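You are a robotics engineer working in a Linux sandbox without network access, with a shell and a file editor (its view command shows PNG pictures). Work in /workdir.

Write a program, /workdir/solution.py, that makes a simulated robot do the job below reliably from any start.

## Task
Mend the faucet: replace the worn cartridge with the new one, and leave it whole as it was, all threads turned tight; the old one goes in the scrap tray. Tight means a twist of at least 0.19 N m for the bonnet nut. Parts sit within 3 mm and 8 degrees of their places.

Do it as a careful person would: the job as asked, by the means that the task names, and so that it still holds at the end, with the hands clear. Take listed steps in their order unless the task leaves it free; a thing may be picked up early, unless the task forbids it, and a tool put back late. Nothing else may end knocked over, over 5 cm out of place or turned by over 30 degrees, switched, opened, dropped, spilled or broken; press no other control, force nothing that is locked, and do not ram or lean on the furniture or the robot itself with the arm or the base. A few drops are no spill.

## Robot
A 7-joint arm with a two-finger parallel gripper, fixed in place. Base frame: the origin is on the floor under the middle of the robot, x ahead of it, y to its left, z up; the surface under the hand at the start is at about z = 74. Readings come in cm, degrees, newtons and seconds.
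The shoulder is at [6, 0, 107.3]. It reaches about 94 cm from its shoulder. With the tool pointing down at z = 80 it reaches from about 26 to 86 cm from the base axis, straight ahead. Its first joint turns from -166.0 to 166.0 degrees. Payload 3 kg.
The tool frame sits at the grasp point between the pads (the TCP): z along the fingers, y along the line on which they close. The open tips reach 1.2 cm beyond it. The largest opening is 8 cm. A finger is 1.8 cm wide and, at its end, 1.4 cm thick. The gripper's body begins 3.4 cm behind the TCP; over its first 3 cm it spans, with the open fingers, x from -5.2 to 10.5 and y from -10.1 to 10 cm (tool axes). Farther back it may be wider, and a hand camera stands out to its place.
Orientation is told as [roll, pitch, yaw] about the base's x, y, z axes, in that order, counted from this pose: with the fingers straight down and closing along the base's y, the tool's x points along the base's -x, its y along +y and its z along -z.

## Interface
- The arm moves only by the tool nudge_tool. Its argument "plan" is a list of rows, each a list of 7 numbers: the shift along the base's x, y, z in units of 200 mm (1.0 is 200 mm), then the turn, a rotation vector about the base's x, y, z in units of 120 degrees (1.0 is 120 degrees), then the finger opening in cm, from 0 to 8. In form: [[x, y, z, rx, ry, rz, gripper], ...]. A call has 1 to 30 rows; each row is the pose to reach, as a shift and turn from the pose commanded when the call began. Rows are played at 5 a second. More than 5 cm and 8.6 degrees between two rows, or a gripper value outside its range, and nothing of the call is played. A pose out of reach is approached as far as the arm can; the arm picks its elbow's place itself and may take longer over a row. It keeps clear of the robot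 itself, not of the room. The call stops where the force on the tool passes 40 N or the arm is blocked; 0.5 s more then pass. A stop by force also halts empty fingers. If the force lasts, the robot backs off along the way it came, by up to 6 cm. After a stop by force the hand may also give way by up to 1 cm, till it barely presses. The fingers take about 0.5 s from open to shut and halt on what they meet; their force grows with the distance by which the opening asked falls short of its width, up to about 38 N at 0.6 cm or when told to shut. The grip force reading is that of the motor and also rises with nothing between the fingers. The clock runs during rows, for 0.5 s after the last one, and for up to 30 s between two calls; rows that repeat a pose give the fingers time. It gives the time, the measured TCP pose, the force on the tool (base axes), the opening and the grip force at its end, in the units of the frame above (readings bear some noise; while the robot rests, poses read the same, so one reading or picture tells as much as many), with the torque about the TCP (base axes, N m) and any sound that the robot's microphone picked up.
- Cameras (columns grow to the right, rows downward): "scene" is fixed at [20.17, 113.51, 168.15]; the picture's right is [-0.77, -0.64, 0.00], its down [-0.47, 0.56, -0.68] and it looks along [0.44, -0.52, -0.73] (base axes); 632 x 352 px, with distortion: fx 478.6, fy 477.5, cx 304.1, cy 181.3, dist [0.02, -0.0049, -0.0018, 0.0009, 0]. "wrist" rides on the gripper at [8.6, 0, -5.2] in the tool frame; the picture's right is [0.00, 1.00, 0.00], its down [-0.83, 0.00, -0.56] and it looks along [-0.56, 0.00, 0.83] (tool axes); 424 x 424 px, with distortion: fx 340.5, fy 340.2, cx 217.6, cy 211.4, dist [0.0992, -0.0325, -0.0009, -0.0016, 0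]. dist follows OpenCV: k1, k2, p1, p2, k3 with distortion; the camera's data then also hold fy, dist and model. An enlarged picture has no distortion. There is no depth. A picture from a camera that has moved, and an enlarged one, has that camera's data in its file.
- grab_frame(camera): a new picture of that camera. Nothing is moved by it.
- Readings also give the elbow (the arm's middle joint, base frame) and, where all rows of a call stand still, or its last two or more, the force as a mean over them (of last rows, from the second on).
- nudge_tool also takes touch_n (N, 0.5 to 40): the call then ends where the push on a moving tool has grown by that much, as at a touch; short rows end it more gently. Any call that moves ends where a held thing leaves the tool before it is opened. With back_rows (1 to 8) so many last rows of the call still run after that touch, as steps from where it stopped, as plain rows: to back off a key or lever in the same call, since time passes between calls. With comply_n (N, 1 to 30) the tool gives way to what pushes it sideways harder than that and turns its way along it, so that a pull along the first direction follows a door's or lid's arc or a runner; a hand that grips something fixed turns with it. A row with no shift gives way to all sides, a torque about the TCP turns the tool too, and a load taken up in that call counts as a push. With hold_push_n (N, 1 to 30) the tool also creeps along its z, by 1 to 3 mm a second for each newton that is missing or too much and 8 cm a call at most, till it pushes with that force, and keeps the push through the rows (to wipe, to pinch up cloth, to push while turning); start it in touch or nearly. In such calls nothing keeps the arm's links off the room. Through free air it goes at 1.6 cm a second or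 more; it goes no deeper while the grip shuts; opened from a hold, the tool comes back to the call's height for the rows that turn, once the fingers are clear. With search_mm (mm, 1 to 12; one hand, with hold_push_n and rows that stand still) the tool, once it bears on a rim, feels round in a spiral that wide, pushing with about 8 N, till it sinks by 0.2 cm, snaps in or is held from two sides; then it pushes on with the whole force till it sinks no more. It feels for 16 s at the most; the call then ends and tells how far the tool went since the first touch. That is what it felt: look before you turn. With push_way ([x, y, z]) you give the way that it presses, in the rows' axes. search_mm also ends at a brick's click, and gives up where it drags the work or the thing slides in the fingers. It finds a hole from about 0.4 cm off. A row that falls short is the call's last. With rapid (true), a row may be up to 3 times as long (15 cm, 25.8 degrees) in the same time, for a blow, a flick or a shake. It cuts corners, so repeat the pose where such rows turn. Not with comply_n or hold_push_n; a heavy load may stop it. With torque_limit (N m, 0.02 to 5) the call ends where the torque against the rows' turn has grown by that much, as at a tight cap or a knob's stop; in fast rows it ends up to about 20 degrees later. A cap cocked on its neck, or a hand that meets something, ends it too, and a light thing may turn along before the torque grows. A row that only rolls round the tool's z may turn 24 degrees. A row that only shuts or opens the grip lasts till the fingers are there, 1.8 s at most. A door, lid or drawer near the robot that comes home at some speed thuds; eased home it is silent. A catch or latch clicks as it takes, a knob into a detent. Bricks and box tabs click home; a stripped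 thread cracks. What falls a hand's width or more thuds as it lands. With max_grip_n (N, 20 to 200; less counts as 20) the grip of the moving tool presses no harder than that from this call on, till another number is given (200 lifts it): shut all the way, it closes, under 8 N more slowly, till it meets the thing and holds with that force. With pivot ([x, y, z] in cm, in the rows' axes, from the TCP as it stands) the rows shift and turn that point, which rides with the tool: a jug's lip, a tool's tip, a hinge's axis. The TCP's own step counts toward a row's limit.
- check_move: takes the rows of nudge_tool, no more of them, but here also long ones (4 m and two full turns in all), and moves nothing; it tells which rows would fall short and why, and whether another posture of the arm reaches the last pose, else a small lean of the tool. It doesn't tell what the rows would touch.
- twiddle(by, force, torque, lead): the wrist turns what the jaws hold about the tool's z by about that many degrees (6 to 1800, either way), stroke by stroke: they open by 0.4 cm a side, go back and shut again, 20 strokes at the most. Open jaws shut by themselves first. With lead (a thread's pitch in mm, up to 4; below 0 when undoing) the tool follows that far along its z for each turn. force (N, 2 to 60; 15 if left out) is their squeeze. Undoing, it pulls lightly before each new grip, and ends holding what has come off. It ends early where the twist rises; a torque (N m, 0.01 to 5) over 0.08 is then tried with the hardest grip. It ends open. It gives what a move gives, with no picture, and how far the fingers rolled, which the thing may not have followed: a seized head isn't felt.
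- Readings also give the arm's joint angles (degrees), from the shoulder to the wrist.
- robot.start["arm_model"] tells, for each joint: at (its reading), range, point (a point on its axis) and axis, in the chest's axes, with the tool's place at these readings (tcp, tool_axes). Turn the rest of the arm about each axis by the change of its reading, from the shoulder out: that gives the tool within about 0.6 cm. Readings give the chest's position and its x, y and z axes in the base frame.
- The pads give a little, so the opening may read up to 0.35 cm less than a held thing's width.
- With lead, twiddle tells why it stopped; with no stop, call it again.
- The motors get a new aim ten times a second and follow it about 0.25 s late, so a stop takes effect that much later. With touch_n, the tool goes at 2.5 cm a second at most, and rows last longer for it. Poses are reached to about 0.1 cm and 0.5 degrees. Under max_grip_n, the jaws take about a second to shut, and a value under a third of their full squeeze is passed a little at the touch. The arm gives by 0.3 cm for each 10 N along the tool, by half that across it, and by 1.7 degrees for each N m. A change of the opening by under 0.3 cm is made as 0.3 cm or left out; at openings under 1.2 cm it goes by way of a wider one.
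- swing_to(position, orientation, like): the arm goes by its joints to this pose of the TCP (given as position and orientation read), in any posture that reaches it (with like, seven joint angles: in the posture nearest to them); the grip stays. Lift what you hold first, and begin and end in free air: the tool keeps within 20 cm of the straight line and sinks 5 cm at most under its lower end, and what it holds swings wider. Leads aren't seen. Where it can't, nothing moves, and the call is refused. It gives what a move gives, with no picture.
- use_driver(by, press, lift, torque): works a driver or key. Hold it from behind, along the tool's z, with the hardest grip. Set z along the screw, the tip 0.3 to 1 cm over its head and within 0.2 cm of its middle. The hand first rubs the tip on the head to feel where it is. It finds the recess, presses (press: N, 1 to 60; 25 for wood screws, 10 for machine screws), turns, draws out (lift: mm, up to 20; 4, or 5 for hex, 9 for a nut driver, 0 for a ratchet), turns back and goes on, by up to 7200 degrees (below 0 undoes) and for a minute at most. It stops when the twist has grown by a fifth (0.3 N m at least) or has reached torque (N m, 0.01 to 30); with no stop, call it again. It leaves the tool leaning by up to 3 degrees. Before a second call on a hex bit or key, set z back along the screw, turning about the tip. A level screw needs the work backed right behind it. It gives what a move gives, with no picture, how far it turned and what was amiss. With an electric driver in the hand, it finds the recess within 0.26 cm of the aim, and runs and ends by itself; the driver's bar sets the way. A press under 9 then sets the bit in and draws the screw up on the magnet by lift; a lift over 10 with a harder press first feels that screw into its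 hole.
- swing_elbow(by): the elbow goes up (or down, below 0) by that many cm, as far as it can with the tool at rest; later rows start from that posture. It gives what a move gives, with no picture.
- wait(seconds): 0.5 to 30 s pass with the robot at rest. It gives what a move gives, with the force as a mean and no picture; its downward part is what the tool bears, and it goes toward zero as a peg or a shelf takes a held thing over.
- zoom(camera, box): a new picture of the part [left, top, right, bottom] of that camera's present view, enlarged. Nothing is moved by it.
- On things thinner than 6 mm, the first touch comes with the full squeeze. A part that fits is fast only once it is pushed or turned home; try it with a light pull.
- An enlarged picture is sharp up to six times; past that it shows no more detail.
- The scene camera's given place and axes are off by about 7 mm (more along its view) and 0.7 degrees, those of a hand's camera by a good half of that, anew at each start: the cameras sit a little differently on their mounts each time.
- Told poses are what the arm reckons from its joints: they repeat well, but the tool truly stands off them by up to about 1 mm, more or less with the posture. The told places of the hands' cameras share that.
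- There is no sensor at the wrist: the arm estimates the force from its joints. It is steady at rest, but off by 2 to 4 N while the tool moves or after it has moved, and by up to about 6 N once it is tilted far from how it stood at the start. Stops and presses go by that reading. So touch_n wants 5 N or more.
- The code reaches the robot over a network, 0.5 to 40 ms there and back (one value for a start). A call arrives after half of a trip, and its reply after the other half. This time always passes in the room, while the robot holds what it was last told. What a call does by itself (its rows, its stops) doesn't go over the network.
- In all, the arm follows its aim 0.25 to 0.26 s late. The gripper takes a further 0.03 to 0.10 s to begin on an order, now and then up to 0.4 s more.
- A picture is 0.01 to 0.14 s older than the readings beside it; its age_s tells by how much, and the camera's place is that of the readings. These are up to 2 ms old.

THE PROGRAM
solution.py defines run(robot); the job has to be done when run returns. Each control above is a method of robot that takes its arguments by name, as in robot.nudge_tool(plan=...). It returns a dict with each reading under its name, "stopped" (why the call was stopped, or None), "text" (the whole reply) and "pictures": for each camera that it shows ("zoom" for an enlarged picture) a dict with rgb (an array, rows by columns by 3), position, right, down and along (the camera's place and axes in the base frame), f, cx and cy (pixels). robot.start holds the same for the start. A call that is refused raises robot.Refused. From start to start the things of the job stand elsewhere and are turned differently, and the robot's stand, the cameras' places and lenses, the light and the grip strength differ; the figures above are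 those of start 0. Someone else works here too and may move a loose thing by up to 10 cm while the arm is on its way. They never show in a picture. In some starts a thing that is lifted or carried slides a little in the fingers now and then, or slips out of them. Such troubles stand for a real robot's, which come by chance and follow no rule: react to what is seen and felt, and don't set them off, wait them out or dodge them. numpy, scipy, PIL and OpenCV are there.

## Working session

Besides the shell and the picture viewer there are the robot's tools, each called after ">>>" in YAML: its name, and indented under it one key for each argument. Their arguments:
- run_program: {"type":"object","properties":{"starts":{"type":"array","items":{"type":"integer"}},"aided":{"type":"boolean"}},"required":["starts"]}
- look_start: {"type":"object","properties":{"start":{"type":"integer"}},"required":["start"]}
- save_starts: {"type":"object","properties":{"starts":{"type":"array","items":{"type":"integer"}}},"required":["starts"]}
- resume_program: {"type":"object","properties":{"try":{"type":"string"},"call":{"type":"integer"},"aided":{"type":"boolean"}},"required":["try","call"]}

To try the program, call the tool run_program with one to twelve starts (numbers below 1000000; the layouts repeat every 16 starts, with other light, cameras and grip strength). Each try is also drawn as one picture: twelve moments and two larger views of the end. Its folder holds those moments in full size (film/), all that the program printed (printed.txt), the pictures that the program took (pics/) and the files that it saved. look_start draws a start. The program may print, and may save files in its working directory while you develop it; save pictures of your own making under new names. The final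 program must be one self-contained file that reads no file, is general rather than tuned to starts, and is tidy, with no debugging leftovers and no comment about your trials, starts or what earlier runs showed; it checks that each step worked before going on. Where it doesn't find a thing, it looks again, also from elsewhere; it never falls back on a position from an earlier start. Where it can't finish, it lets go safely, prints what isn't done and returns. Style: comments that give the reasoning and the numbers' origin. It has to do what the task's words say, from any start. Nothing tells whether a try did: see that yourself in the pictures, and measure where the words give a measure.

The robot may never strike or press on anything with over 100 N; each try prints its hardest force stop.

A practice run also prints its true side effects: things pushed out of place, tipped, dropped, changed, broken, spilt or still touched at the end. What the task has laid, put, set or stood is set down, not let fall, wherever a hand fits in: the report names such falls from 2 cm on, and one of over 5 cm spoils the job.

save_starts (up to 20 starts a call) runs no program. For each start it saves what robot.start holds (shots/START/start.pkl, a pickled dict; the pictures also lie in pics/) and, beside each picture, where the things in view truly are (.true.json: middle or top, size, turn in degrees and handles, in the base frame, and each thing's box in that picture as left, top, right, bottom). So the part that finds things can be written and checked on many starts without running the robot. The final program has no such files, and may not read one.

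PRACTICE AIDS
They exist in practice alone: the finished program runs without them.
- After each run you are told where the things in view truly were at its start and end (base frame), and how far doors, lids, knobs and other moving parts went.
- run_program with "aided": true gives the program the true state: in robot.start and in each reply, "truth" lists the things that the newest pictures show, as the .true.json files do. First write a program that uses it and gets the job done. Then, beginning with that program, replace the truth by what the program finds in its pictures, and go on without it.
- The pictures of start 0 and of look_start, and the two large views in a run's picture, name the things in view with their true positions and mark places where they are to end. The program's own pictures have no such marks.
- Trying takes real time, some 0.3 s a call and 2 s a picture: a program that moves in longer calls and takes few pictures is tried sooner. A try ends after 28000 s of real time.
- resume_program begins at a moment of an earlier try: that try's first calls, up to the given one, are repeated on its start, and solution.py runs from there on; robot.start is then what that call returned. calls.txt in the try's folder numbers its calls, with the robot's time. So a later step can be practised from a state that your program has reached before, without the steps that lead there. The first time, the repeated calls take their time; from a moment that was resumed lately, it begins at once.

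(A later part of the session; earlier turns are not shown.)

```bash
cd /workdir; cat src/a_core.py src/b_find.py
```

```text
from contextlib import suppress
from dataclasses import dataclass
from functools import partial
from itertools import combinations, product

import cv2
import numpy as np
from scipy.optimize import least_squares
from scipy.spatial.transform import Rotation


    """A part slipped, moved or stuck: it has to be looked for and handled anew."""


class Trouble(Exception):
    """A step did not work and its retries are used up."""


# ---------------------------------------------------------------- geometry
# Lengths are in cm and angles in degrees throughout.

UP = np.array([0.0, 0.0, 1.0])
FINGERS_DOWN = np.diag([-1.0, 1.0, -1.0])   # tool axes at orientation [0, 0, 0]


def turn(axis, angle):
    return Rotation.from_euler(axis, angle, degrees=True).as_matrix()


def rotation(vector):
    return Rotation.from_rotvec(vector, degrees=True).as_matrix()


def rotation_vector(matrix):
    return Rotation.from_matrix(matrix).as_rotvec(degrees=True)


def norm(vector):
    return np.linalg.norm(vector, axis=-1)


def unit(vector):
    return vector / (norm(vector)[..., None] + 1e-9)


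def wrap(angle, period=360.0):
    return (angle + period / 2) % period - period / 2


def heading(vector):
    return np.degrees(np.arctan2(vector[1], vector[0]))


def along(angle):
    angle = np.radians(angle)
    return np.stack([np.cos(angle), np.sin(angle), 0 * angle], -1)


def at_height(point, z):
    return np.array([point[0], point[1], z], float)


def tilt_of(axes):
    return np.degrees(np.arccos(np.clip(axes[2, 2], -1, 1)))


def turn_onto(a, b):
    """The least turn that takes one direction onto another."""
    return rotation(unit(np.cross(a, b)) * np.degrees(np.arccos(np.clip(a @ b, -1, 1))))


def righted(axes):
    return turn_onto(axes[:, 2], UP) @ axes


def angle_between(axes, other):
    return norm(rotation_vector(axes @ other.T))


def hand(yaw, lean=0.0):
    """Tool axes: fingers down, turned by yaw, the tips swung away from the camera by lean."""
    return turn('z', yaw) @ turn('y', -lean) @ FINGERS_DOWN


def yaw_and_tilt(axes):
    """Splits tool axes into a turn about the vertical and the tilt that remains."""
    x, y, z, w = Rotation.from_matrix(axes @ FINGERS_DOWN).as_quat()
    yaw = wrap(2 * np.degrees(np.arctan2(z, w)))
    return yaw, rotation_vector(turn('z', -yaw) @ axes @ FINGERS_DOWN)


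# --------------------------------------------------------------------- arm

OPEN = 8.0
ROW_TURN = 8.0            # a row may turn 8.6 degrees
ROWS_PER_CALL = 20        # keeps a call's whole turn under 180 degrees
WRIST_TURN = (-100, 200)  # hand yaw less bearing: the last joint's range, with a margin
# From the arm's model: the wrist's centre lies 20.7 behind the TCP and 8.8 beside the tool's
# axis, and upper arm and forearm together are 71.9 long.
WRIST_BEHIND, WRIST_BESIDE, ARM_LENGTH = 20.7, 8.8, 71.9


class Arm:
    """Moves to absolute poses; the robot's rows are relative to its last commanded pose."""

    def __init__(self, robot):
        self.robot = robot
        start = robot.start
        self.shoulder = (np.array(start['chest position'])
                         + np.array(start['arm_model']['point'][1]) @ np.array(start['chest axes']))
        self.opening = OPEN
        self.note(start)
        self.aim = (self.p, self.axes)

    def note(self, reply):
        self.p = np.array(reply['position'], float)
        self.axes = turn('xyz', reply['orientation']) @ FINGERS_DOWN
        self.width = reply['grip_width']
        self.force = np.array(reply['contact_force'], float)
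        self.torque = np.array(reply['wrist_torque'], float)
        self.last_joint = reply['joint angles'][6]
        self.stopped = reply['stopped']
        self.text = reply['text']

    def bearing(self, point):
        return heading(point - self.shoulder)

    def radius(self, point):
        return norm((point - self.shoulder)[:2])

    def around(self, bearing, radius, z):
        return at_height(self.shoulder + radius * along(bearing), z)

    def wrist_turn(self, point, axes):
        """Hand yaw less bearing, unwrapped about the middle of the last joint's range."""
        middle = np.mean(WRIST_TURN)
        return middle + wrap(yaw_and_tilt(axes)[0] - self.bearing(point) - middle)

    def reaches(self, point, axes, margin=0.6):
        fingers = axes[:, 2]
        to_shoulder = self.shoulder - (point - WRIST_BEHIND * fingers)
        beside = to_shoulder - (to_shoulder @ fingers) * fingers
        stretch = norm(to_shoulder - WRIST_BESIDE * beside / norm(beside))
        return (stretch < ARM_LENGTH - margin and self.radius(point) > 30
                and WRIST_TURN[0] <= self.wrist_turn(point, axes) <= WRIST_TURN[1])

    def play(self, poses, **options):
        """Plays poses as rows. True if the arm got to the last one."""
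        for first in range(0, len(poses), ROWS_PER_CALL):
            batch = poses[first:first + ROWS_PER_CALL]
            p0, axes0 = self.aim
            rows = [np.r_[(p - p0) / 20, rotation_vector(axes @ axes0.T) / 120, self.opening].tolist()
                    for p, axes in batch]
            self.note(self.robot.nudge_tool(plan=rows, **options))
            self.aim = batch[-1]
            if self.stopped or 'out of reach' in self.text:
                way = batch[-1][0] - p0
                if 'touch_n' in options and "row's line" in (self.stopped or ''):
                    # After a touch the command stays on the straight line that was being followed.
                    self.aim = (p0 + way * ((self.p - p0) @ way) / (way @ way), batch[-1][1])
                else:
                    self.aim = (self.p, self.axes)
                return False
        return True

    def trust_readings(self, share):
        """Moves the reckoned command toward the reading. In free air the two differ only by the
        arm's scatter of about 0.06, so a share of a quarter averages that out and stops drift."""
        p, axes = self.aim
        if norm(self.p - p) > 0.3:
            share = 1.0
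        self.aim = (p + share * (self.p - p), rotation(share * rotation_vector(self.axes @ axes.T)) @ axes)

    def follow(self, waypoints, step, settle=0, **options):
        """Goes straight from pose to pose, by rows of at most step."""
        poses = [self.aim]
        for point, axes in waypoints:
            p0, axes0 = poses[-1]
            spin = rotation_vector(axes @ axes0.T)
            count = int(np.ceil(max(norm(point - p0) / step, norm(spin) / ROW_TURN) - 1e-3))
            poses += [(p0 + (point - p0) * s / count, rotation(spin * s / count) @ axes0) for s in range(1, count + 1)]
        return self.play(poses[1:] + poses[-1:] * settle, **options)

    def line(self, point, axes=None, step=2.5, settle=0, **options):
        return self.follow([(point, self.aim[1] if axes is None else axes)], step, settle, **options)

    def way_round(self, point, axes):
        """Poses round the base to a goal, the wrist turning the way that stays within its range."""
        def polar(p, a):
            return np.r_[self.bearing(p), self.radius(p), p[2], self.wrist_turn(p, a), yaw_and_tilt(a)[1]]
        begin, end = polar(*self.aim), polar(point, axes)
        end[0] = begin[0] + wrap(end[0] - begin[0])
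        change = end - begin
        length = norm([np.radians(change[0]) * max(begin[1], end[1]), change[1], change[2]])
        spin = np.hypot(change[0] + change[3], norm(change[4:]))
        count = int(max(1, np.ceil(length / 3), np.ceil(spin / (ROW_TURN - 0.5))))
        return [(self.around(*q[:3]), turn('z', q[0] + q[3]) @ rotation(q[4:]) @ FINGERS_DOWN)
                for q in np.linspace(begin, end, count + 1)]

    def arc(self, point, axes, settle=0):
        arrived = self.follow(self.way_round(point, axes), 3.5, settle)
        self.trust_readings(0.25)
        return arrived

    def grip(self, opening, **options):
        self.opening = float(np.clip(opening, 0, OPEN))
        self.play([self.aim] * 3, **options)

    def roll(self, angle, rise=0.0, step=ROW_TURN, **options):
        """Turns the hand about the vertical, rising steadily as it goes."""
        p, axes = self.aim
        count = int(np.ceil(abs(angle) / step))
        return self.play([(p + rise * s * UP, turn('z', angle * s) @ axes)
                          for s in np.arange(1, count + 1) / count], **options)


# ----------------------------------------------------------------- cameras

class View:
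    """An undistorted picture and the pinhole camera that took it."""

    def __init__(self, picture, origin, axes):
        self.rgb = np.asarray(picture['rgb'])
        self.f = picture['f']
        self.centre = np.array([picture['cx'], picture['cy']])
        self.origin, self.axes = origin, axes
        self.fields = {}      # maps worked out from the picture
        self.others = []      # (shape, pose) of bodies that may hide the one looked for
        if 'dist' in picture:
            self.f *= 1.04      # crops the border that undistorting leaves empty
            lens, pinhole = (np.array([[fx, 0, self.centre[0]], [0, fy, self.centre[1]], [0, 0, 1]])
                             for fx, fy in ((picture['f'], picture['fy']), (self.f, self.f)))
            maps = cv2.initUndistortRectifyMap(lens, np.array(picture['dist'], float), None, pinhole,
                                               self.rgb.shape[1::-1], cv2.CV_32FC1)
            self.rgb = cv2.remap(self.rgb, *maps, cv2.INTER_LINEAR, borderMode=cv2.BORDER_REPLICATE)

    def project(self, points):
        seen = (points - self.origin) @ self.axes
        return self.f * seen[..., :2] / np.maximum(seen[..., 2:], 0.1) + self.centre

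    def rays(self, pixels):
        flat = (np.asarray(pixels, float) - self.centre) / self.f
        return np.concatenate([flat, np.ones_like(flat[..., :1])], -1) @ self.axes.T

    def on_level(self, pixels, z):
        """Where the pixels' rays meet the level z (very far away if they never do)."""
        rays = self.rays(pixels)
        return self.origin + rays * (z - self.origin[2]) / np.minimum(rays[..., 2:], -1e-3)

    def shows(self, pixels, border=2):
        height, width = self.rgb.shape[:2]
        return ((pixels >= border) & (pixels <= [width - 1 - border, height - 1 - border])).all(-1)


def sample(image, pixels):
    """The image's values at any array of sub-pixel places."""
    flat = np.asarray(pixels, np.float32).reshape(-1, 2)
    padded = np.zeros(((len(flat) // 1024 + 1) * 1024, 2), np.float32)    # remap wants short rows
    padded[:len(flat)] = flat
    values = cv2.remap(image, padded.reshape(-1, 1024, 2), None, cv2.INTER_LINEAR)
    return values.reshape(len(padded), -1)[:len(flat)].reshape(pixels.shape[:-1] + image.shape[2:])


def told_pose(picture):
    u, _, vt = np.linalg.svd(np.array([picture['right'], picture['down'], picture['along']], float).T)
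    return np.array(picture['position'], float), u @ vt


class Eye:
    """The wrist camera. Its place on the hand starts as told and is then calibrated."""

    def __init__(self, robot, arm):
        self.robot, self.arm = robot, arm
        self.lens = robot.start['pictures']['wrist']
        origin, axes = told_pose(self.lens)
        self.told = (arm.axes.T @ (origin - arm.p), arm.axes.T @ axes)
        self.offset, self.axes = self.told

    def view(self, picture):
        view = View(picture, self.arm.p + self.arm.axes @ self.offset, self.arm.axes @ self.axes)
        view.tool, view.width = (self.arm.p, self.arm.axes), self.arm.width
        return view

    def look(self):
        return self.view(self.robot.grab_frame(camera='wrist')['pictures']['wrist'])

    def zoom(self, point, radius):
        """An enlarged picture of what lies within radius of a point."""
        seen = (self.arm.axes.T @ (point - self.arm.p) - self.offset) @ self.axes
        size = np.array(np.shape(self.lens['rgb'])[1::-1])
        depth = max(seen[2], 1.0)
        middle = self.lens['f'] * seen[:2] / depth + [self.lens['cx'], self.lens['cy']]
        half = np.clip(self.lens['f'] * radius / depth, size.min() / 12, size.min() / 2)   # sharp up to 6 times
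        middle = np.clip(middle, half, size - half)
        box = np.r_[middle - half, middle + half].round().astype(int).tolist()
        return self.view(self.robot.zoom(camera='wrist', box=box)['pictures']['zoom'])

    def facing(self, point, axes, distance, right=0.0, down=0.0):
        """The TCP's place that puts a point in the middle of the picture, or that far beside
        it, as shares of the distance."""
        return point - axes @ (self.offset + distance * self.axes @ [right, down, 1])


def shares(rgb):
    """Red, green and blue as shares of their sum; the 20 keeps dark noise colourless."""
    values = np.asarray(rgb, np.float32)
    return np.moveaxis(values / (values.sum(-1, keepdims=True) + 20), -1, 0)


def is_blue(rgb):
    r, g, b = shares(rgb)
    return (b - r > 0.13) & (b > g)


def is_red(rgb):
    # Wood, brass and brown have green midway between red and blue; in red paint it falls short.
    r, g, b = shares(rgb)
    return (r - 2 * g + b > 0.17) & (r > 1.3 * b)


def patches(view, mask, z, least=4):
    """The mask's connected patches as (pixel, point, area in cm2), taken to lie level at z."""
    count, _, stats, centres = cv2.connectedComponentsWithStats(mask.astype(np.uint8))
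    found = []
    for pixels, centre in zip(stats[1:, cv2.CC_STAT_AREA], centres[1:]):
        if pixels >= least:
            point, right, down = view.on_level(centre + [[0, 0], [1, 0], [0, 1]], z)
            found.append((centre, point, pixels * norm(np.cross(right - point, down - point))))
    return found


# ------------------------------------------- finding the faucet by its mark
# The handle's top bears a blue and a red square side by side.

TABLE = 74.0              # as told; the mark's measured height corrects it
MARK_HEIGHT = 20.79       # over the table, on the whole faucet
MARK_PITCH, MARK_AREA = 0.6, 0.33


def find_marks(view, z, slack=1.5):
    """Pairs of a blue and a red patch that have the mark's size, within a factor of slack."""
    def squares(mask):
        return [p for p in patches(view, mask, z) if slack ** -2.5 < p[2] / MARK_AREA < slack ** 2]
    reds = squares(is_red(view.rgb))
    return [(np.array([blue[0], red[0]]), np.array([blue[1], red[1]]))
            for blue in squares(is_blue(view.rgb)) for red in reds
            if 1 / slack < norm(blue[1] - red[1]) / MARK_PITCH < slack]


def nearest_mark(view, point, within, slack=1.3):
    marks = [m for m in find_marks(view, point[2], slack) if norm(m[1].mean(0) - point) < within]
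    return min(marks, key=lambda m: norm(m[1].mean(0) - point), default=None)


def fit_mount(eye, sightings, squares):
    """Fits the camera's place on the hand and the mark's place to all sightings of the mark."""
    def mount(x):
        return eye.told[0] + x[:3], eye.told[1] @ rotation(x[3:6])

    def misses(x):
        offset, axes = mount(x)
        out = []
        for view, pixels in sightings:
            p, tool = view.tool
            seen = ((x[6:].reshape(2, 3) - p) @ tool - offset) @ axes
            out.append(seen[:, :2] - (pixels - view.centre) / view.f * seen[:, 2:])
        return np.ravel(out)

    def residuals(x):
        # Weights: a sighting is good to 0.02; the mount is told to about 0.7 and 0.5 degrees;
        # the two squares lie level; their height is known to about 1.
        return np.r_[misses(x) / 0.02, x[:3] / 0.7, x[3:6] / 0.5, (x[8] - x[11]) / 0.02, x[8] - squares[0, 2]]

    x = least_squares(residuals, np.r_[np.zeros(6), squares.ravel()]).x
    x = least_squares(residuals, x, loss='soft_l1', f_scale=2).x
    return mount(x), x[6:].reshape(2, 3), np.sqrt(np.mean(misses(x) ** 2))


def calibrate(arm, eye, squares):
    """Looks at the mark from all round. Returns the two squares' places, or None if it is no mark.

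    Turning and leaning the hand show where the camera sits across its view, sightings near the
    picture's edges show where it sits along it, and near against far views tell a turned
    camera from a shifted one."""
    guess = squares
    sightings = []
    plan = [(0, 0, 24, 0, 0), (0, 20, 17, 0, 0), (0, 0, 15, 0, 0), (0, 0, 15, 0.4, 0), (0, 0, 15, -0.4, 0),
            (0, 0, 14, 0, -0.4), (-80, 0, 15, 0, 0), (90, 0, 15, 0.4, 0), (90, 20, 17, -0.4, 0), (90, -20, 17, 0, 0),
            (180, 0, 15, 0, 0), (180, -20, 17, 0, 0), (180, -10, 26, 0, 0)]
    for wrist, lean, distance, right, down in plan:
        mark = squares.mean(0)
        bearing = arm.bearing(mark)
        axes = hand(bearing + wrist, lean)
        point = eye.facing(mark, axes, distance, right, down)
        point[2] = max(point[2], mark[2] + 5)      # fingers and camera stay over the handle
        point = next((p for p in (point - back * along(bearing) for back in range(7))
                      if arm.reaches(p, axes)), None)
        if point is None or not arm.arc(point, axes, settle=2):
            continue
        spread = 3.0 if len(sightings) < 7 else 1.5
        view = eye.zoom(mark, spread)
        seen = nearest_mark(view, mark, spread)
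        if seen is not None:
            sightings.append((view, seen[0]))
            (eye.offset, eye.axes), squares, miss = fit_mount(eye, sightings, guess)
        elif not sightings and distance < 17:
            break
    if len(sightings) >= 9 and miss < 0.05 and abs(squares[0, 2] - guess[0, 2]) < 3:
        return squares
    eye.offset, eye.axes = eye.told
    return None


def find_faucet(robot, arm, eye):
    """Sweeps the table with the wrist camera, first where the scene camera points."""
    level = TABLE + MARK_HEIGHT
    scene = robot.start['pictures']['scene']
    hint = View(scene, *told_pose(scene)).on_level([scene['cx'], scene['cy']], TABLE)
    arm.line(at_height(arm.p, max(arm.p[2], level + 14)))
    for radius, distance in ((70, 28), (50, 28), (74, 20)):
        for swing in (0, 18, -18, 36, -36, 54, -54):
            bearing = arm.bearing(hint) + swing
            axes = hand(bearing)
            if not arm.arc(eye.facing(arm.around(bearing, radius, level), axes, distance), axes, settle=1):
                continue
            for _, squares in find_marks(eye.look(), level, slack=2.2):
                mark = squares.mean(0)
                closer = nearest_mark(eye.zoom(mark, 3.0), mark, 2.0) if arm.radius(mark) < 84 else None
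                if closer is not None:
                    squares = calibrate(arm, eye, closer[1])
                    if squares is not None:
                        return squares
                    break
    raise Trouble('the faucet was not found')
```

```bash
cd /workdir; cat src/d_parts.py src/e_fit.py
```

```text
# ------------------------------------------------------------ shapes of parts

SPACING = 0.25      # between the points that stand for an edge
SKIN = 0.04         # a ray has to run this deep in a body to count as blocked


def circle(radius, z):
    """Points on a level circle, and the directions out from its middle."""
    outward = along(np.linspace(0, 360, int(2 * np.pi * radius / SPACING) + 4, endpoint=False))
    return radius * outward + z * UP, outward


def stretch(a, b):
    """Points along a straight edge, and its direction at each."""
    count = max(3, round(norm(b - a) / SPACING))
    points = a + (b - a) * ((np.arange(count) + 0.5) / count)[:, None]
    return points, np.tile((b - a) / norm(b - a), (count, 1))


class Shape:
    """A body turned from an outline of (radius, height) pairs, with boxes fixed to it.

    The outline runs outward along the foot, then up. A box is two opposite corners."""

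    def __init__(self, outline, boxes=()):
        self.outline = np.array(outline, float)
        self.boxes = np.array(boxes, float).reshape(-1, 2, 3)
        self.radius = max([self.outline[:, 0].max(), *self.boxes[:, 1, 1]])
        self.height = max([self.outline[:, 1].max(), *self.boxes[:, 1, 2]])
        self.middle = self.height / 2 * UP
        self.walls = list(zip(self.outline, np.roll(self.outline, -1, 0)))

        self.section = np.zeros((int(self.height / SKIN) + 4, int(self.radius / SKIN) + 3), np.uint8)
        cv2.fillPoly(self.section, [np.rint(self.outline / SKIN + [0, 1]).astype(np.int32)], 1)
        self.section = cv2.erode(self.section, np.ones((3, 3), np.uint8)).astype(bool)

        edges = [circle(*corner) for corner in self.outline if corner[0] > 0]
        edges = [(points, np.cross(UP, outward)) for points, outward in edges]
        skin = [circle(*(a + (b - a) * share))[0][::3] for a, b in self.walls if max(a[0], b[0]) > 0
                for share in np.arange(0.25, norm(b - a), 0.6) / norm(b - a)]
        for low, high in self.boxes:
            corners = [np.where(pick, high, low) for pick in np.ndindex(2, 2, 2)]
            edges += [stretch(a, b) for a, b in combinations(corners, 2) if np.count_nonzero(a - b) == 1]
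            for axis, side in np.ndindex(3, 2):
                face = np.array([low, high])
                face[:, axis] = face[side, axis]
                skin.append(stretch(*face)[0][1:-1])
        self.creases = [np.vstack(column) for column in zip(*edges)]
        self.skin = np.vstack(skin)
        self.points = np.vstack([self.creases[0], self.skin])
        self.bulk = self.points.mean(0)
        self.size = norm(self.points - self.bulk).max()

    def contains(self, points):
        rows, columns = self.section.shape
        row = np.clip(points[..., 2] / SKIN + 1.5, 0, rows - 1).astype(int)
        column = np.minimum(np.hypot(points[..., 0], points[..., 1]) / SKIN + 0.5, columns - 1).astype(int)
        inside = self.section[row, column]
        for low, high in self.boxes:
            inside |= ((points > low + SKIN) & (points < high - SKIN)).all(-1)
        return inside

    def edges(self, camera):
        """Creases, and the lines where round walls turn away from a camera (in the body's axes)."""
        edges = [self.creases]
        for a, b in self.walls:
            if b[1] - a[1] > SPACING and a[0] > 0:
                grazing = (a[0] + (camera[2] - a[1]) * (b[0] - a[0]) / (b[1] - a[1])) / (norm(camera[:2]) + 1e-9)
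                for side in (-1, 1) if abs(grazing) < 1 else ():
                    outward = along(heading(camera) + side * np.degrees(np.arccos(grazing)))
                    edges.append(stretch(a[0] * outward + a[1] * UP, b[0] * outward + b[1] * UP))
        return [np.vstack(column) for column in zip(*edges)]


# Measured in enlarged pictures. Small chamfers count as one edge through their middle.
LUGS_AND_STEM = [[(1.75, -0.21, 0.06), (2.02, 0.21, 1.06)], [(-2.02, -0.21, 0.06), (-1.75, 0.21, 1.06)],
                 [(-0.43, -0.43, 5.4), (0.43, 0.43, 8.17)]]
SHOULDER_AND_NECK = [(1.75, 3.4), (1.2, 3.4), (1.2, 5.29), (1.1, 5.4), (0, 5.4)]
WORN_SHAPE = Shape([(0, 0), (1.73, 0.08)] + SHOULDER_AND_NECK, LUGS_AND_STEM)
NEW_SHAPE = Shape([(0, 0), (1.73, 0.08), (1.76, 1.34), (1.76, 1.68)] + SHOULDER_AND_NECK, LUGS_AND_STEM)
RING_SHAPE = Shape([(1.26, 0.07), (1.845, 0.03), (1.845, 0.78), (1.25, 0.73)])
NUT_SHAPE = Shape([(2.1, 0), (2.37, 0), (2.37, 4.66), (1.26, 4.7), (1.28, 4.4), (2.1, 4.4)])
LIMIT_SHAPE = Shape([(0.71, 0.08), (1.135, 0.03), (1.135, 0.77), (0.7, 0.72)])
DOME_SHAPE = Shape([(2.55, 0), (2.75, 0), (2.75, 5.1), (1.6, 6.4), (1.25, 6.4), (1.25, 6.25), (2.55, 5.0)])
HANDLE_SHAPE = Shape([(0, 0), (2.0, 0.03), (2.0, 2.27), (1.72, 2.7), (0, 2.7)],
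                     [[(1.8, -0.85, 1.85), (9.18, 0.85, 2.5)],          # lever
                      [(0.58, -0.61, 2.7), (1.06, 0.61, 2.71)]])        # mark
TRAY_SHAPE = Shape([(0, 0), (0, 3.0)], [[(-6.5, -5.5, 0), (6.5, 5.5, 3.0)]])


def tint(rgb):
    """Warmth, greenness and lightness, as logarithms: another light only adds a constant to them."""
    r, g, b = np.moveaxis(np.log(np.asarray(rgb, np.float32) + 15), -1, 0)
    return np.stack([r - b, 2 * g - r - b, (r + g + b) / 3], -1)


# Colours are told against the table's wood, which stays within 0.16 in warmth and 0.03 in greenness.
COLOURS = {
    'wood': lambda warm, green, light: (abs(warm) < 0.22) & (abs(green) < 0.07),
    'chrome': lambda warm, green, light: (abs(warm + 0.4) < 0.24) & (abs(green + 0.08) < 0.15),
    'white': lambda warm, green, light: (abs(warm + 0.45) < 0.25) & (light > -0.3),
    'red': lambda warm, green, light: (warm > 0.2) & (green < -0.4),
    'brass': lambda warm, green, light: (warm > 0.28) & (green > 0.04),
    'blue': lambda warm, green, light: warm < -0.7,
    # The new cartridge has the worn one's shape and brown stem, so blue counts against brown.
    'brown': lambda warm, green, light: 1 * ((abs(warm - 0.2) < 0.3) & (abs(green + 0.22) < 0.17)) - (warm < -0.7),
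}


def spins(step, period=360):
    return [turn('z', angle) for angle in np.arange(0, period, step)]


def lying(tilt, period=360, rolls=(np.eye(3),)):
    return [yaw @ turn('y', tilt) @ roll for yaw in spins(12, period) for roll in rolls]


# The ways in which things lie on a table. On its side, the handle sinks until the lever touches.
UPRIGHT, UPSIDE_DOWN = np.eye(3), turn('x', 180)
CUP_RESTS = [UPRIGHT, UPSIDE_DOWN] + lying(90)
RING_RESTS = [UPRIGHT] + lying(90, 180)
CARTRIDGE_RESTS = spins(15, 180) + lying(91, rolls=spins(60, 180))
HANDLE_RESTS = [yaw @ turn('y', sag) @ turn('x', roll)
                for roll, sag in ((0, 0), (90, 7), (180, 0), (270, 7)) for yaw in spins(8)]


STANDING, LYING, INVERTED = range(3)


def stance_of(axes):
    return round(tilt_of(axes) / 90)


@dataclass(eq=False)
class Part:
    name: str
    shape: Shape
    rests: list
    colour: str
    coloured: float         # the least share of its surface that shows the colour
    period: float = 0       # after this turn it is the same again; 0 if it is round
    seat: float = 0         # height of its foot over the table, in the faucet
    width: float = 0        # between the pads
    pinch: tuple = ()       # how far from its foot it is held: standing, lying, upside down
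    depth: float = 0.6      # how far beyond the TCP that is
    steady: float = 22      # let go with less tilt than this, it rocks upright


HANDLE = Part('handle', HANDLE_SHAPE, HANDLE_RESTS, 'chrome', 0.2, 360, 17.95, 4.0, (1.3, 0.6, 0.6), steady=28)
DOME = Part('dome', DOME_SHAPE, CUP_RESTS, 'chrome', 0.08, 0, 11.5, 5.5, (4.65, 4.0, 1.0))
LIMIT = Part('limit ring', LIMIT_SHAPE, RING_RESTS, 'red', 0.5, 0, 17.1, 2.3, (0.4, 0.4, 0.4), 0.95, 55)
NUT = Part('bonnet nut', NUT_SHAPE, CUP_RESTS, 'brass', 0.3, 0, 11.6, 4.8, (4.3, 3.7, 1.0), 0.7)
RING = Part('pressure ring', RING_SHAPE, RING_RESTS, 'white', 0.3, 0, 15.1, 3.7, (0.5, 0.4, 0.4), 0.95, 55)
WORN = Part('worn cartridge', WORN_SHAPE, CARTRIDGE_RESTS, 'brown', 0.15, 180, 11.7, 2.4, (4.45, 4.75, 4.45))
NEW = Part('new cartridge', NEW_SHAPE, CARTRIDGE_RESTS, 'blue', 0.2, 180, 11.7, 2.4, (4.45, 4.75, 4.45))
TRAY = Part('scrap tray', TRAY_SHAPE, [], 'red', 0.7)


# ------------------------------------------------- fitting shapes to pictures
# A pose is (place of the foot's middle, axes). Chrome mirrors the table, so parts are
# recognised by their edges, and colour only says where to look.

def placed(pose, points):
    return pose[0] + points @ pose[1].T


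def behind_fingers(view, points, margin=0.0):
    """Which points lie in the fingers or behind them, as the camera sees it."""
    rays = view.origin + unit(points - view.origin)[..., None, :] * np.arange(8, 14, 0.25)[:, None]
    x, y, z = np.moveaxis((rays - view.tool[0]) @ view.tool[1], -1, 0)
    beside = abs(y) - view.width / 2
    within = (beside > -margin) & (beside < 2.0 - 0.5 * z + margin) & (abs(x) < 1.1 + margin) & (z < 1.3 + margin)
    return (within & (np.arange(8, 14, 0.25) < norm(points - view.origin)[..., None])).any(-1)


def unhidden(view, shape, pose, points):
    """Which of a body's points are hidden neither by itself, the fingers nor a known other body."""
    toward = unit((view.origin - pose[0]) @ pose[1] - points)
    rays = points[:, None] + toward[:, None] * np.arange(0.1, 8, 0.12)[:, None]
    blocked = shape.contains(rays)
    for other, (place, axes) in view.others:
        blocked |= other.contains((placed(pose, rays) - place) @ axes)
    return ~blocked.any(1) & ~behind_fingers(view, placed(pose, points))


def visible_edges(view, shape, pose):
    """The edge points that the view should show, with their pixels and the normals there."""
    points, directions = shape.edges((view.origin - pose[0]) @ pose[1])
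    keep = unhidden(view, shape, pose, points)
    pixels = view.project(placed(pose, points[keep]))
    ahead = view.project(placed(pose, points[keep] + 0.01 * directions[keep])) - pixels
    return points[keep], pixels, unit(ahead)[:, ::-1] * [1, -1]


def edge_field(view, blur):
    """Each pixel's contrast, squared, along twice the angle of its gradient: light-to-dark and
    dark-to-light then count alike. Logarithms take out the light, and hue counts 2.5-fold."""
    if blur not in view.fields:
        logs = np.log(cv2.GaussianBlur(view.rgb.astype(np.float32), (0, 0), blur) + 15)
        logs += 1.5 * (logs - logs.mean(-1, keepdims=True))
        dx, dy = (cv2.Sobel(logs, -1, *order) * blur / 3 for order in ((1, 0), (0, 1)))
        view.fields[blur] = np.stack([(dx * dx - dy * dy).sum(-1), (2 * dx * dy).sum(-1)], -1)
    return view.fields[blur]


def doubled(normals):
    return np.stack([normals[..., 0] ** 2 - normals[..., 1] ** 2, 2 * normals.prod(-1)], -1)


def contrast_across(field, pixels, normals):
    values = sample(field, pixels)
    return (values * doubled(normals)).sum(-1), norm(values)


def share_found(found, pixels, normals):
    """Averages how well edge points were found. Points that fall together count once, and the
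    mean is a geometric one over two directions, so that one long line is not enough."""
    def size(weights):
        return np.sqrt(np.maximum(np.maximum(weights.sum(-1), 0) ** 2 - norm(weights @ doubled(normals)) ** 2, 0))
    if len(pixels) < 12:
        return np.zeros(found.shape[:-1])
    apart = np.ptp(pixels, axis=0).max() / 40
    weights = 1 / np.exp(-(norm(pixels[:, None] - pixels) / apart) ** 2).sum(1)
    return size(found * weights) / (size(weights) + 1e-9)


FAINT = 0.2 ** 2     # the squared contrast of strong wood grain


def match_edges(view, shape, pose, window):
    """For each visible edge point: how far off (cm) the picture's edge lies, and how surely."""
    points, pixels, normals = visible_edges(view, shape, pose)
    shown = view.shows(pixels, 4)
    points, pixels, normals = points[shown], pixels[shown], normals[shown]
    scale = view.f / norm(placed(pose, shape.middle) - view.origin)
    spread = max(window * scale, 0.8)
    steps = np.arange(-2.5 * spread - 1, 2.5 * spread + 1, 0.5)
    across, total = contrast_across(edge_field(view, 1.0), pixels[:, None] + normals[:, None] * steps[:, None],
                                    normals[:, None])
    across = np.maximum(2 * across - total, 0)        # none is left of an edge 30 degrees askew
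    before, here, after = across[:, :-2], across[:, 1:-1], across[:, 2:]
    peaks = steps[1:-1] + 0.25 * (after - before) / np.maximum(2 * here - before - after, 1e-9)
    odds = ((here > before) & (here >= after)) * here / (here + FAINT) * np.exp(-0.5 * (peaks / spread) ** 2)
    return points, normals / scale, (odds * peaks).sum(1) / (odds.sum(1) + 1e-9) / scale, odds.max(1)


def fit(views, shape, guess, slack, frame=np.eye(3), reach=0.4):
    """Moves a pose until the shape's edges lie on those in the views. Returns it with the share
    of edges that were found. slack: how far it may shift along and turn about frame's axes."""
    pivot = placed(guess, shape.middle)

    def moved(x):
        spin = rotation(frame @ x[3:])
        return pivot + frame @ x[:3] + spin @ (guess[0] - pivot), spin @ guess[1]

    x = np.zeros(6)
    for window in np.geomspace(reach, 0.035, 12):
        pose = moved(x)
        rows, misses = [np.diag(1 / np.array(slack, float))], [-x / slack]
        for view in views:
            points, normals, offsets, sureness = match_edges(view, shape, pose, window)
            pixels = view.project(placed(pose, points))
            slopes = np.stack([((view.project(placed(moved(x + 1e-3 * change), points)) - pixels) * normals).sum(-1)
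                               for change in np.eye(6)], -1) / 1e-3
            weight = np.sqrt(sureness) / (2 * window)       # neighbours err alike, hence the 2
            rows.append(slopes * weight[:, None])
            misses.append(offsets * weight)
        x += np.linalg.lstsq(np.vstack(rows), np.concatenate(misses), rcond=None)[0]
    pose = moved(x)
    shares_found = []
    for view in views:
        points, normals, _, sureness = match_edges(view, shape, pose, 0.05)
        shares_found.append(share_found(sureness, view.project(placed(pose, points)), unit(normals)))
    return pose, np.mean(shares_found)


def coloured(view, colour, wood):
    if colour not in view.fields:
        tints = tint(cv2.GaussianBlur(view.rgb, (0, 0), 1)) - wood
        view.fields[colour] = COLOURS[colour](*np.moveaxis(tints, -1, 0)).astype(np.float32)
    return view.fields[colour]


def colour_scores(view, part, wood, axes, places):
    """For each place, 1 if enough of the part's surface would show its colour, else less."""
    skin = part.shape.skin[::len(part.shape.skin) // 80 + 1]
    skin = skin[unhidden(view, part.shape, (places.mean(0), axes), skin)]
    pixels = view.project(places[:, None] + skin @ axes.T)
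    share = sample(coloured(view, part.colour, wood), pixels).sum(1) / np.maximum(view.shows(pixels).sum(1), 5)
    return np.clip(share / part.coloured, 0, 1)


def edge_scores(view, shape, axes, places):
    """For each place, how well the shape's edges agree with the view's, to within about 0.2."""
    points, pixels, normals = visible_edges(view, shape, (places.mean(0), axes))
    every = len(points) // 100 + 1
    points, pixels, normals = points[::every], pixels[::every], normals[::every]
    blur = max(1.0, round(0.09 * view.f / norm(places.mean(0) - view.origin)))
    across, total = contrast_across(edge_field(view, blur), view.project(places[:, None] + points @ axes.T), normals)
    return share_found(across / (total + FAINT), pixels, normals)


def recognise(views, part, wood, options, slack, frame=np.eye(3), tries=8, whole=False):
    """Tries the part at all options, which are (axes, places), fits the most promising ones and
    returns the best pose with its score from 0 to 1. Colour counts if the wood's tint is given.
    With whole, all of the part has to be in view."""
    def likelihood(axes, places):
        if wood is None:
            return np.ones(len(places))
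        colour = np.mean([colour_scores(view, part, wood, axes, places) for view in views], 0)
        points = places[:, None] + part.shape.creases[0][::12] @ axes.T
        return colour * np.mean([view.shows(view.project(points)) for view in views], (0, 2)) ** 2 if whole else colour

    rough = []
    for axes, places in options:
        scores = sum(edge_scores(view, part.shape, axes, places) for view in views) * likelihood(axes, places)
        rough.append((scores.max(), (places[scores.argmax()], axes)))
    rough.sort(key=lambda entry: -entry[0])
    fits = []
    for _, guess in rough[:tries]:
        pose, found = fit(views, part.shape, guess, slack, frame, reach=0.25)
        fits.append((pose, found * likelihood(pose[1], pose[0][None])[0]))
    return max(fits, key=lambda entry: entry[1])


def find_tray(view, wood, point):
    """The pose of the tray near a point on the table, and a score by its size. Its footprint is
    what looks red both at the level of its floor and at that of its rim."""
    cells = point + grid(12, 12, 0, step=0.2).reshape(121, 121, 3)
    red = coloured(view, TRAY.colour, wood)
    inside = sample(red, view.project(cells)) * sample(red, view.project(cells + TRAY.shape.height * UP)) > 0.5
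    _, labels = cv2.connectedComponents(cv2.morphologyEx(inside.astype(np.uint8), cv2.MORPH_OPEN, np.ones((5, 5))))
    if not labels.any():
        return (point, UPRIGHT), 0.0
    largest = labels == np.bincount(labels[labels > 0]).argmax()
    middle, size, angle = cv2.minAreaRect(cells[largest][:, :2].astype(np.float32))
    misfit = abs(np.sort(size)[::-1] + 0.2 - 2 * TRAY.shape.boxes[0, 1, :2]).max()
    return (at_height(middle, point[2]), turn('z', angle + 90 * (size[0] < size[1]))), 1 - misfit / 2


def best_spin(view, shape, pose, span):
    """Turns a pose about its own axis to where lugs and stem agree best with the view. Their
    edges lie close together, so a fit alone may settle on the wrong ones."""
    def agreement(angle):
        points, _, _, sureness = match_edges(view, shape, (pose[0], pose[1] @ turn('z', angle)), 0.025)
        on_boxes = ((points[:, None] >= shape.boxes[:, 0]) & (points[:, None] <= shape.boxes[:, 1])).all(-1).any(-1)
        return sureness[on_boxes].sum() / (on_boxes.sum() + 10)
    angles = np.arange(-span, span, 1.0)
    scores = np.convolve([agreement(angle) for angle in angles], [1, 2, 3, 2, 1], 'same')
    return pose[0], pose[1] @ turn('z', angles[scores.argmax()])


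def grid(*spans, step=0.3):
    """Offsets along x, y and z, each within its span either way."""
    lines = [step * np.arange(-round(span / step), round(span / step) + 1) for span in spans]
    return np.stack(np.meshgrid(*lines), -1).reshape(-1, 3)


def as_option(pose):
    return pose[1], pose[0][None]


def resting(part, point, within):
    """Options for a part that rests on the level of a point, its bulk within a distance of it."""
    options = []
    for axes in part.rests:
        body = part.shape.points @ axes.T
        options.append((axes, point - at_height(body.mean(0), body[:, 2].min()) + grid(within, within, 0)))
    return options


def blobs(view, part, wood, level):
    """Points on the table where a patch of the part's colour and size lies, the plainest first."""
    size = part.shape.radius
    cells = view.on_level(view.centre, level + size / 2) + grid(30, 30, 0, step=0.25).reshape(241, 241, 3)
    pixels = view.project(cells)
    seen = view.shows(pixels) & ~behind_fingers(view, cells, 0.4)

    def blurred(colour, spread):
        return cv2.GaussianBlur(sample(coloured(view, colour, wood), pixels) * seen, (0, 0), spread * size / 0.25)
    standing_out = (blurred(part.colour, 0.7) - 1.3 * blurred(part.colour, 1.8)) * (0.2 + blurred('wood', 1.8))
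    peaks = (standing_out == cv2.dilate(standing_out, np.ones((17, 17)))) & (standing_out > 0.015)
    return [at_height(cell, level) for cell in cells[peaks][np.argsort(-standing_out[peaks])]]
```

```bash
cd /workdir; cat src/f_bench.py; cat src/dbg.py src/dbg_state.py src/t_tumble.py
```

```text
# ----------------------------------------------------- what stands on the table

STEM_TOP = 19.9       # over the table, in the faucet
CRUISE = 10.0         # nothing travels lower over the table: a cartridge stands 8.2 high


@dataclass
class Box:
    """Something in the way: a rectangle seen from above, between two heights."""
    middle: np.ndarray
    heading: float
    half: tuple
    bottom: float
    top: float
    rounding: float = 0.0
    hollow: bool = False      # only its walls count

    def outside(self, points):
        local = abs(((points - self.middle) @ turn('z', self.heading))[..., :2]) - self.half + self.rounding
        return norm(np.maximum(local, 0)) + np.minimum(local.max(-1), 0) - self.rounding

    def beside(self, points):
        return abs(self.outside(points) + 0.3) - 0.3 if self.hollow else self.outside(points)

    def gap(self, points):
        return np.maximum(self.beside(points), np.maximum(points[..., 2] - self.top, self.bottom - points[..., 2]))


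def box_round(part, pose):
    points = placed(pose, part.shape.points)
    middle, size, angle = cv2.minAreaRect(points[:, :2].astype(np.float32))
    rounding = min(size) / 2 if part is not TRAY and abs(pose[1][2, 2]) > 0.9 else 0.0
    return Box(at_height(middle, 0), angle, np.array(size) / 2, points[:, 2].min(), points[:, 2].max(),
               rounding, hollow=part is TRAY)


def lattice(xs, ys, zs):
    return np.stack(np.meshgrid(xs, ys, zs), -1).reshape(-1, 3)


# Points on the hand's outside, in tool axes.
HAND_BODY = np.vstack([
    lattice(np.linspace(-3.0, 3.0, 5), np.linspace(-10.1, 10.1, 15), [-3.4, -6.2, -9.0]),
    lattice(np.linspace(-5.2, 10.5, 12), [-1.7, 0, 1.7], [-3.4, -7.0]),       # camera and its bracket
    *(circle(radius, z)[0][::12] for radius, z in ((5.5, -13), (6, -17), (10, -21), (6, -27)))])    # wrist


def finger_points(opening):
    half = opening / 2
    return np.vstack([lattice([-0.9, 0.9], [-half - 1.4, -half, half, half + 1.4], [1.2]),
                      lattice([-1.1, 1.1], [-half - 2.6, half + 2.6], [-1.5])])


class Bench:
    """The faucet's place, where each part was last seen, and a 1 cm map of the bare table."""

    def __init__(self, arm, squares, views):
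        # Seen from the spout, red is on the right; the mark lies 0.93 in front of the axis.
        self.spout = heading(squares[1] - squares[0]) + 90
        self.level = squares[:, 2].mean() - MARK_HEIGHT
        self.foot = at_height(squares.mean(0) - 0.93 * along(self.spout), self.level)
        self.poses = {part: self.seat(part) for part in (WORN, RING, NUT, LIMIT, DOME, HANDLE)}

        steps = np.arange(-100.0, 101.0)
        self.cells = at_height(arm.shoulder, self.level) + lattice(steps, steps, [0]).reshape(201, 201, 3)
        self.radius = norm((self.cells - arm.shoulder)[..., :2])
        # Most of what the first views show is table.
        colours = np.vstack([self.colours(view)[1] for view in views])
        self.wood = np.median(tint(colours), 0)
        self.warmth = np.median(colours[:, 0] - colours[:, 2])
        self.bare = np.zeros(self.radius.shape, bool)
        for view in views:
            self.see(view)

    def colours(self, view):
        pixels = view.project(self.cells)
        shown = view.shows(pixels)
        return shown, sample(cv2.GaussianBlur(view.rgb, (0, 0), 1.5), pixels[shown]).astype(np.float32)

    def see(self, view):
        """Notes bare table. Wood keeps its red less blue in sun and shade; floor and paper
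        stay under two thirds of it."""
        shown, colours = self.colours(view)
        self.bare[shown] |= (colours[:, 0] - colours[:, 2] > 0.68 * self.warmth) & ~is_red(colours)

    def lookup(self, values, points):
        index = np.clip(np.rint(points[..., :2] - self.cells[0, 0, :2]), 0, 200).astype(int)
        return values[index[..., 1], index[..., 0]]

    def room(self):
        """For each cell, how far the bare table extends all round it."""
        return cv2.distanceTransform(cv2.medianBlur(self.bare.astype(np.uint8), 3), cv2.DIST_L2, 5)

    def ground(self):
        """For each cell, how high unknown things may stand there. They are taken to rise from
        their outline as the instruction card does: at 60 degrees, up to 26."""
        known = np.any([box.outside(self.cells) < 2 for box in self.boxes()], 0)
        inward = cv2.distanceTransform((~(self.bare | known)).astype(np.uint8), cv2.DIST_L2, 5)
        return self.level + np.clip(1.73 * (inward - 0.8), 0, 26)

    def seat(self, part):
        """A part's pose in the faucet: the lever points along the spout, the lugs across it."""
        return self.foot + part.seat * UP, turn('z', self.spout + (0 if part is HANDLE else 90))

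    def on_post(self, pose):
        return norm((pose[0] - self.foot)[:2]) < 3 and pose[0][2] > self.level + 10

    def boxes(self, without=()):
        """The faucet's block, body and spout, and the parts."""
        z = self.level
        return [Box(self.foot, self.spout, (5.0, 7.0), z, z + 3),
                Box(self.foot, self.spout, (2.8, 2.8), z, z + 13, rounding=2.8),
                Box(self.foot + 7.9 * along(self.spout), self.spout, (5.5, 1.7), z + 7.4, z + 12.1),
                *(box_round(part, pose) for part, pose in self.poses.items() if part not in without)]

    def supports(self, point, within=0.0):
        """The levels of the surfaces that come within a distance of a point: table, block, tray."""
        raised = [(self.boxes()[0], 3.0)] + [(box_round(TRAY, pose), 0.4) for pose in [self.poses.get(TRAY)] if pose]
        levels = [self.level + rise for box, rise in raised if box.outside(point) < within]
        return levels + [self.level] * all(box.outside(point) > -within for box, _ in raised)

    def in_tray(self, part, pose):
        points = placed(pose, part.shape.points)
        return box_round(TRAY, self.poses[TRAY]).outside(points).max() < 0.2 and points[:, 2].min() < self.level + 1

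    def headroom(self, points, ground):
        """How much higher these points have to be to pass over everything with 1.5 to spare."""
        tops = np.maximum(self.lookup(ground, points) + 1.5, self.level + CRUISE)
        for box in self.boxes():
            tops = np.where(box.outside(points) < 2.5, np.maximum(tops, box.top + 1.5), tops)
        return (tops - points[..., 2]).max(-1)

    def free_spots(self, reach_out):
        """Places to put a thing that extends by reach_out, the best first: with room for the hand,
        which is 10 long to each side, well within the arm's reach, and near the faucet."""
        cells = self.cells[::2, ::2][(self.radius[::2, ::2] > 38) & (self.radius[::2, ::2] < 70)]
        room, boxes = self.room(), self.boxes()

        def spare(points):
            # The hand's body passes over whatever is no higher than 4.
            gaps = [box.outside(points) + 5 * (box.top < self.level + 4) for box in boxes]
            return np.minimum(np.min(gaps, 0), self.lookup(room, points) + 2.5)
        score = np.minimum(np.minimum(spare(cells), spare(cells + reach_out) + 4), 13.5)
        score -= 0.05 * norm(cells - self.foot)
        return cells[np.argsort(-score)[:40]]

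    def lookouts(self, near):
        """Points 16 apart that cover the table within reach, the nearest first."""
        near_wood = cv2.dilate(self.bare.astype(np.uint8), np.ones((5, 5))) > 0
        cells = self.cells[::16, ::16][(near_wood & (abs(self.radius - 60) < 26))[::16, ::16]]
        return cells[np.argsort(norm(cells - near))]


# ======================= development hooks (not part of the final program)
import pickle, sys, time, traceback
np.set_printoptions(precision=2, suppress=True, linewidth=170)
LOG = open('log.txt', 'w'); REC = []; TRUTH = {}; NOTES = {}
def dbg(*a):
    print(*a, file=LOG); LOG.flush()
def where():
    names = []
    f = sys._getframe(2)
    while f and len(names) < 7:
        n = f.f_code.co_name
        if n in ('run', 'real_run', '<module>'): break
        if n not in ('play', 'call', 'view', '<lambda>', '<genexpr>', '<listcomp>'): names.append(n)
        f = f.f_back
    return '<'.join(names)
class Spy:
    def __init__(s, robot):
        s._r = robot; s.start = robot.start; s.Refused = robot.Refused; s.n = 0; s.truth(robot.start)
    def truth(s, r):
        for t in r.get('truth', []):
            if 'centre' in t:
                if TRUTH.get(t['name']) != t: dbg('         T', t['name'], t['centre'], 'yaw', t['yaw'], 'tilt', t['tilt'])
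                TRUTH[t['name']] = t
    def __getattr__(s, name):
        def call(**kw):
            r = getattr(s._r, name)(**kw); s.n += 1
            o = {k: v for k, v in kw.items() if k != 'plan'}
            if 'position' in r:
                known = ('t:','position:','orientation:','contact_force:','wrist_torque:','grip_width:','grasp_force:','joint angles:','elbow:','chest ','joints allow','stops so far','stopped in row','mean force')
                ex = [l[:110] for l in r['text'].split('\n') if not l.startswith(known)]
                dbg(s.n, where(), o or '', 't', r['t'], 'p', r['position'], 'o', r['orientation'], 'e', (np.round(np.array(r['position'])-(ARM[0].aim[0]+20*np.array(kw['plan'][-1][:3])),2) if 'plan' in kw else ''), 'F', r['contact_force'], 'Tz', r['wrist_torque'][2], 'w', r['grip_width'], r['grasp_force'], ('STOP ' + r['stopped'][:75]) if r['stopped'] else '', ' | '.join(ex))
            else:
                dbg(s.n, where(), name, o)
            s.truth(r); s.last = r
            return r
        return call
_view = Eye.view
def _rec_view(self, picture):
    v = _view(self, picture); v.n = self.robot.n
    REC.append(dict(n=v.n, tag=NOTES.get('tag', ''), where=where(), png=cv2.imencode('.png', v.rgb)[1].tobytes(), f=v.f, centre=v.centre, origin=v.origin, axes=v.axes, tool=v.tool,
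                    width=self.arm.width, truth=self.robot.last.get('truth'), mount=(self.offset, self.axes)))
    return v
Eye.view = _rec_view
ARM = []
_init = Arm.__init__
def _i(self, robot): _init(self, robot); ARM.append(self)
Arm.__init__ = _i
NAME = {'handle': 'faucet handle', 'dome': 'trim dome'}
def _err(part, pose):
    t = TRUTH.get(NAME.get(part.name, part.name))
    c = placed(pose, part.shape.middle + ([3.6, 0, 0] if part is HANDLE else 0))
    s = 'at %s tilt %.1f yaw %.1f' % (c, tilt_of(pose[1]), heading(pose[1][:, 0]))
    return s if t is None else s + ' err %s tilt %s' % (c - t['centre'], t['tilt'])
def _wrap(name, show):
    f = getattr(Mender, name)
    def g(self, *a):
        if a and isinstance(a[0], Part): NOTES['tag'] = name + ':' + a[0].name
        elif self.held: NOTES['tag'] = name + ':' + self.held.name
        r = f(self, *a); dbg('   #', name, show(self, a, r)); return r
    setattr(Mender, name, g)
def _seen(self, a, r):
    REC[-1]['info'] = (a[0].name, r[0], r[1]); return '%s %.2f %s' % (a[0].name, r[1], _err(a[0], r[0]))
_wrap('look_at', _seen); _wrap('look_on_post', _seen); _wrap('look_again', _seen)
_LAST = [0]
_rec = recognise
def recognise(*a, **k):
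    r = _rec(*a, **k); _LAST.append(r[1]); return r
_wrap('measure_load', lambda s, a, r: _seen(s, (s.held,), (s.load_pose(), max(_LAST[-2:]))) + ' pinch %s %.2f/%.2f' % (placed(s.hold, s.held.pinch[0]*UP) - [0, 0, s.held.depth], *_LAST[-2:]))
_wrap('choose_grasp', lambda s, a, r: '%s %s yaw %.0f tilt %s' % (a[0].name, r[0], *yaw_and_tilt(r[1])) + ' w %.2f' % r[2])
_wrap('choose_placing', lambda s, a, r: '%s %s tilt %.0f hand yaw %.0f tilt %s' % (a[0].name, r[0], tilt_of(r[1]), *yaw_and_tilt(s.hand_for(r)[1])))
_wrap('release_twist', lambda s, a, r: '%.2f' % r)
def _surveyed(s, a, r):
    NOTES.update(bare=s.bench.bare, shoulder=s.arm.shoulder, F=s.bench.foot, psi=s.yaw, wood=s.bench.wood); return '%s spout %.1f mount %s' % (s.bench.foot, s.bench.spout, s.eye.offset - s.eye.told[0])
_wrap('survey', _surveyed)
_print = print
def print(*a, **k):
    _print(*a, **k)
    if 'file' not in k: dbg('   # PRINT', *a)
real_run = run
def run(robot):
    spy = Spy(robot); t0 = time.process_time()
    try:
        real_run(spy)
    except Exception:
        traceback.print_exc(file=LOG); print(traceback.format_exc()[-600:])
    finally:
        dbg('cpu', time.process_time() - t0)
        pickle.dump(dict(views=REC, notes=NOTES), open('rec.pkl', 'wb')); LOG.flush()

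# ---- dev: state at each step, resume from it
import base64, zlib
PT = {p.name: p for p in (HANDLE, DOME, LIMIT, NUT, RING, WORN, NEW, TRAY)}
def _save(m, k):
    b = dict(vars(m.bench)); b['poses'] = {p.name: x for p, x in b['poses'].items()}; del b['cells'], b['radius']
    lens = dict(m.eye.lens); lens['rgb'] = np.zeros_like(lens['rgb'])
    s = dict(k=k, n=m.robot.n, bench=b, yaw=m.yaw, arm={a: v for a, v in vars(m.arm).items() if a != 'robot'}, eye=dict(lens=lens, told=m.eye.told, offset=m.eye.offset, axes=m.eye.axes), fallen=[p.name for p in m.fallen])
    open('state_%d.txt' % k, 'w').write(base64.b64encode(zlib.compress(pickle.dumps(s))).decode()); dbg('   # STEP', k, 'call', m.robot.n)
_steps = Mender.steps
STEPS = range(99)
def steps(self):
    def one(k, f):
        if self.bench: _save(self, k)
        NOTES['step'] = k; f()
    for k, (name, f) in enumerate(_steps(self)):
        if k in STEPS: yield name, partial(one, k, f)
Mender.steps = steps
def resume_from(text, last=99):
    global STEPS
    s = pickle.loads(zlib.decompress(base64.b64decode(text))); STEPS = range(s['k'], last + 1)
    def init(m, robot):
        m.robot = robot; robot.n = s['n']; robot.last = robot.start
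        m.arm = Arm.__new__(Arm); vars(m.arm).update(s['arm'], robot=robot); ARM.append(m.arm)
        m.eye = Eye.__new__(Eye); vars(m.eye).update(s['eye'], robot=robot, arm=m.arm)
        b = m.bench = Bench.__new__(Bench); vars(b).update(s['bench']); b.poses = {PT[n]: x for n, x in b.poses.items()}
        st = np.arange(-100.0, 101.0); b.cells = at_height(m.arm.shoulder, b.level) + lattice(st, st, [0]).reshape(201, 201, 3); b.radius = norm((b.cells - m.arm.shoulder)[..., :2])
        m.yaw = s['yaw']; m.held = m.hold = None; m.mishaps = []; m.fallen = {PT[n] for n in s['fallen']}
        NOTES.update(bare=b.bare, shoulder=m.arm.shoulder, F=b.foot, psi=m.yaw, wood=b.wood)
    Mender.__init__ = init

# ---- dev: let every part tumble on the table, then have it stood up again
def _tumble(self, part):
    arm, b = self.arm, self.bench
    spots = b.free_spots(0 * UP); spot = spots[RNG.integers(8)]
    yaw = arm.bearing(spot) + RNG.uniform(-30, 30); lean = RNG.uniform(-70, -45)
    axes = hand(yaw, lean)
    if part is HANDLE: axes = turn('z', yaw) @ turn('x', RNG.choice([-1, 1]) * RNG.uniform(35, 50)) @ FINGERS_DOWN
    self.travel(spot + RNG.uniform(11, 13) * UP, hand(yaw))
    self.check(arm.line(arm.aim[0], axes, settle=2))
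    arm.grip(8); arm.grip(0)
    arm.line(arm.aim[0], hand(yaw))
    self.check(False)
COUNT = []
def _upright(part, pose):
    return part is WORN and COUNT.append(1) is None and len(COUNT) > 1 or tilt_of(pose[1]) < 10 or part in (RING, LIMIT) and tilt_of(pose[1]) > 170
def _trial(self, part):
    try:
        try:
            self.pick(part, self.locate(part)); _tumble(self, part)
        except Again as e:
            dbg('   # TUMBLED', part.name, e); self.back_off()
        self.bring(part, self.park, lambda p, pose: self.is_off(p, pose) and _upright(p, pose))
        dbg('   # PRINT stood', part.name)
    except Trouble as e:
        print('TROUBLE', e)
        if self.held: self.arm.grip(8); self.held = None
TUMBLE = (HANDLE, DOME, LIMIT, NUT, RING, WORN, NEW)
def _tsteps(self):
    global RNG
    RNG = np.random.default_rng(int(abs(self.robot.start['pictures']['wrist']['f']) * 1000) if 'pictures' in self.robot.start else 1)
    yield 'survey', self.survey
    for part in TUMBLE:
        yield 'tumble ' + part.name, partial(_trial, self, part)
_steps = _tsteps
```

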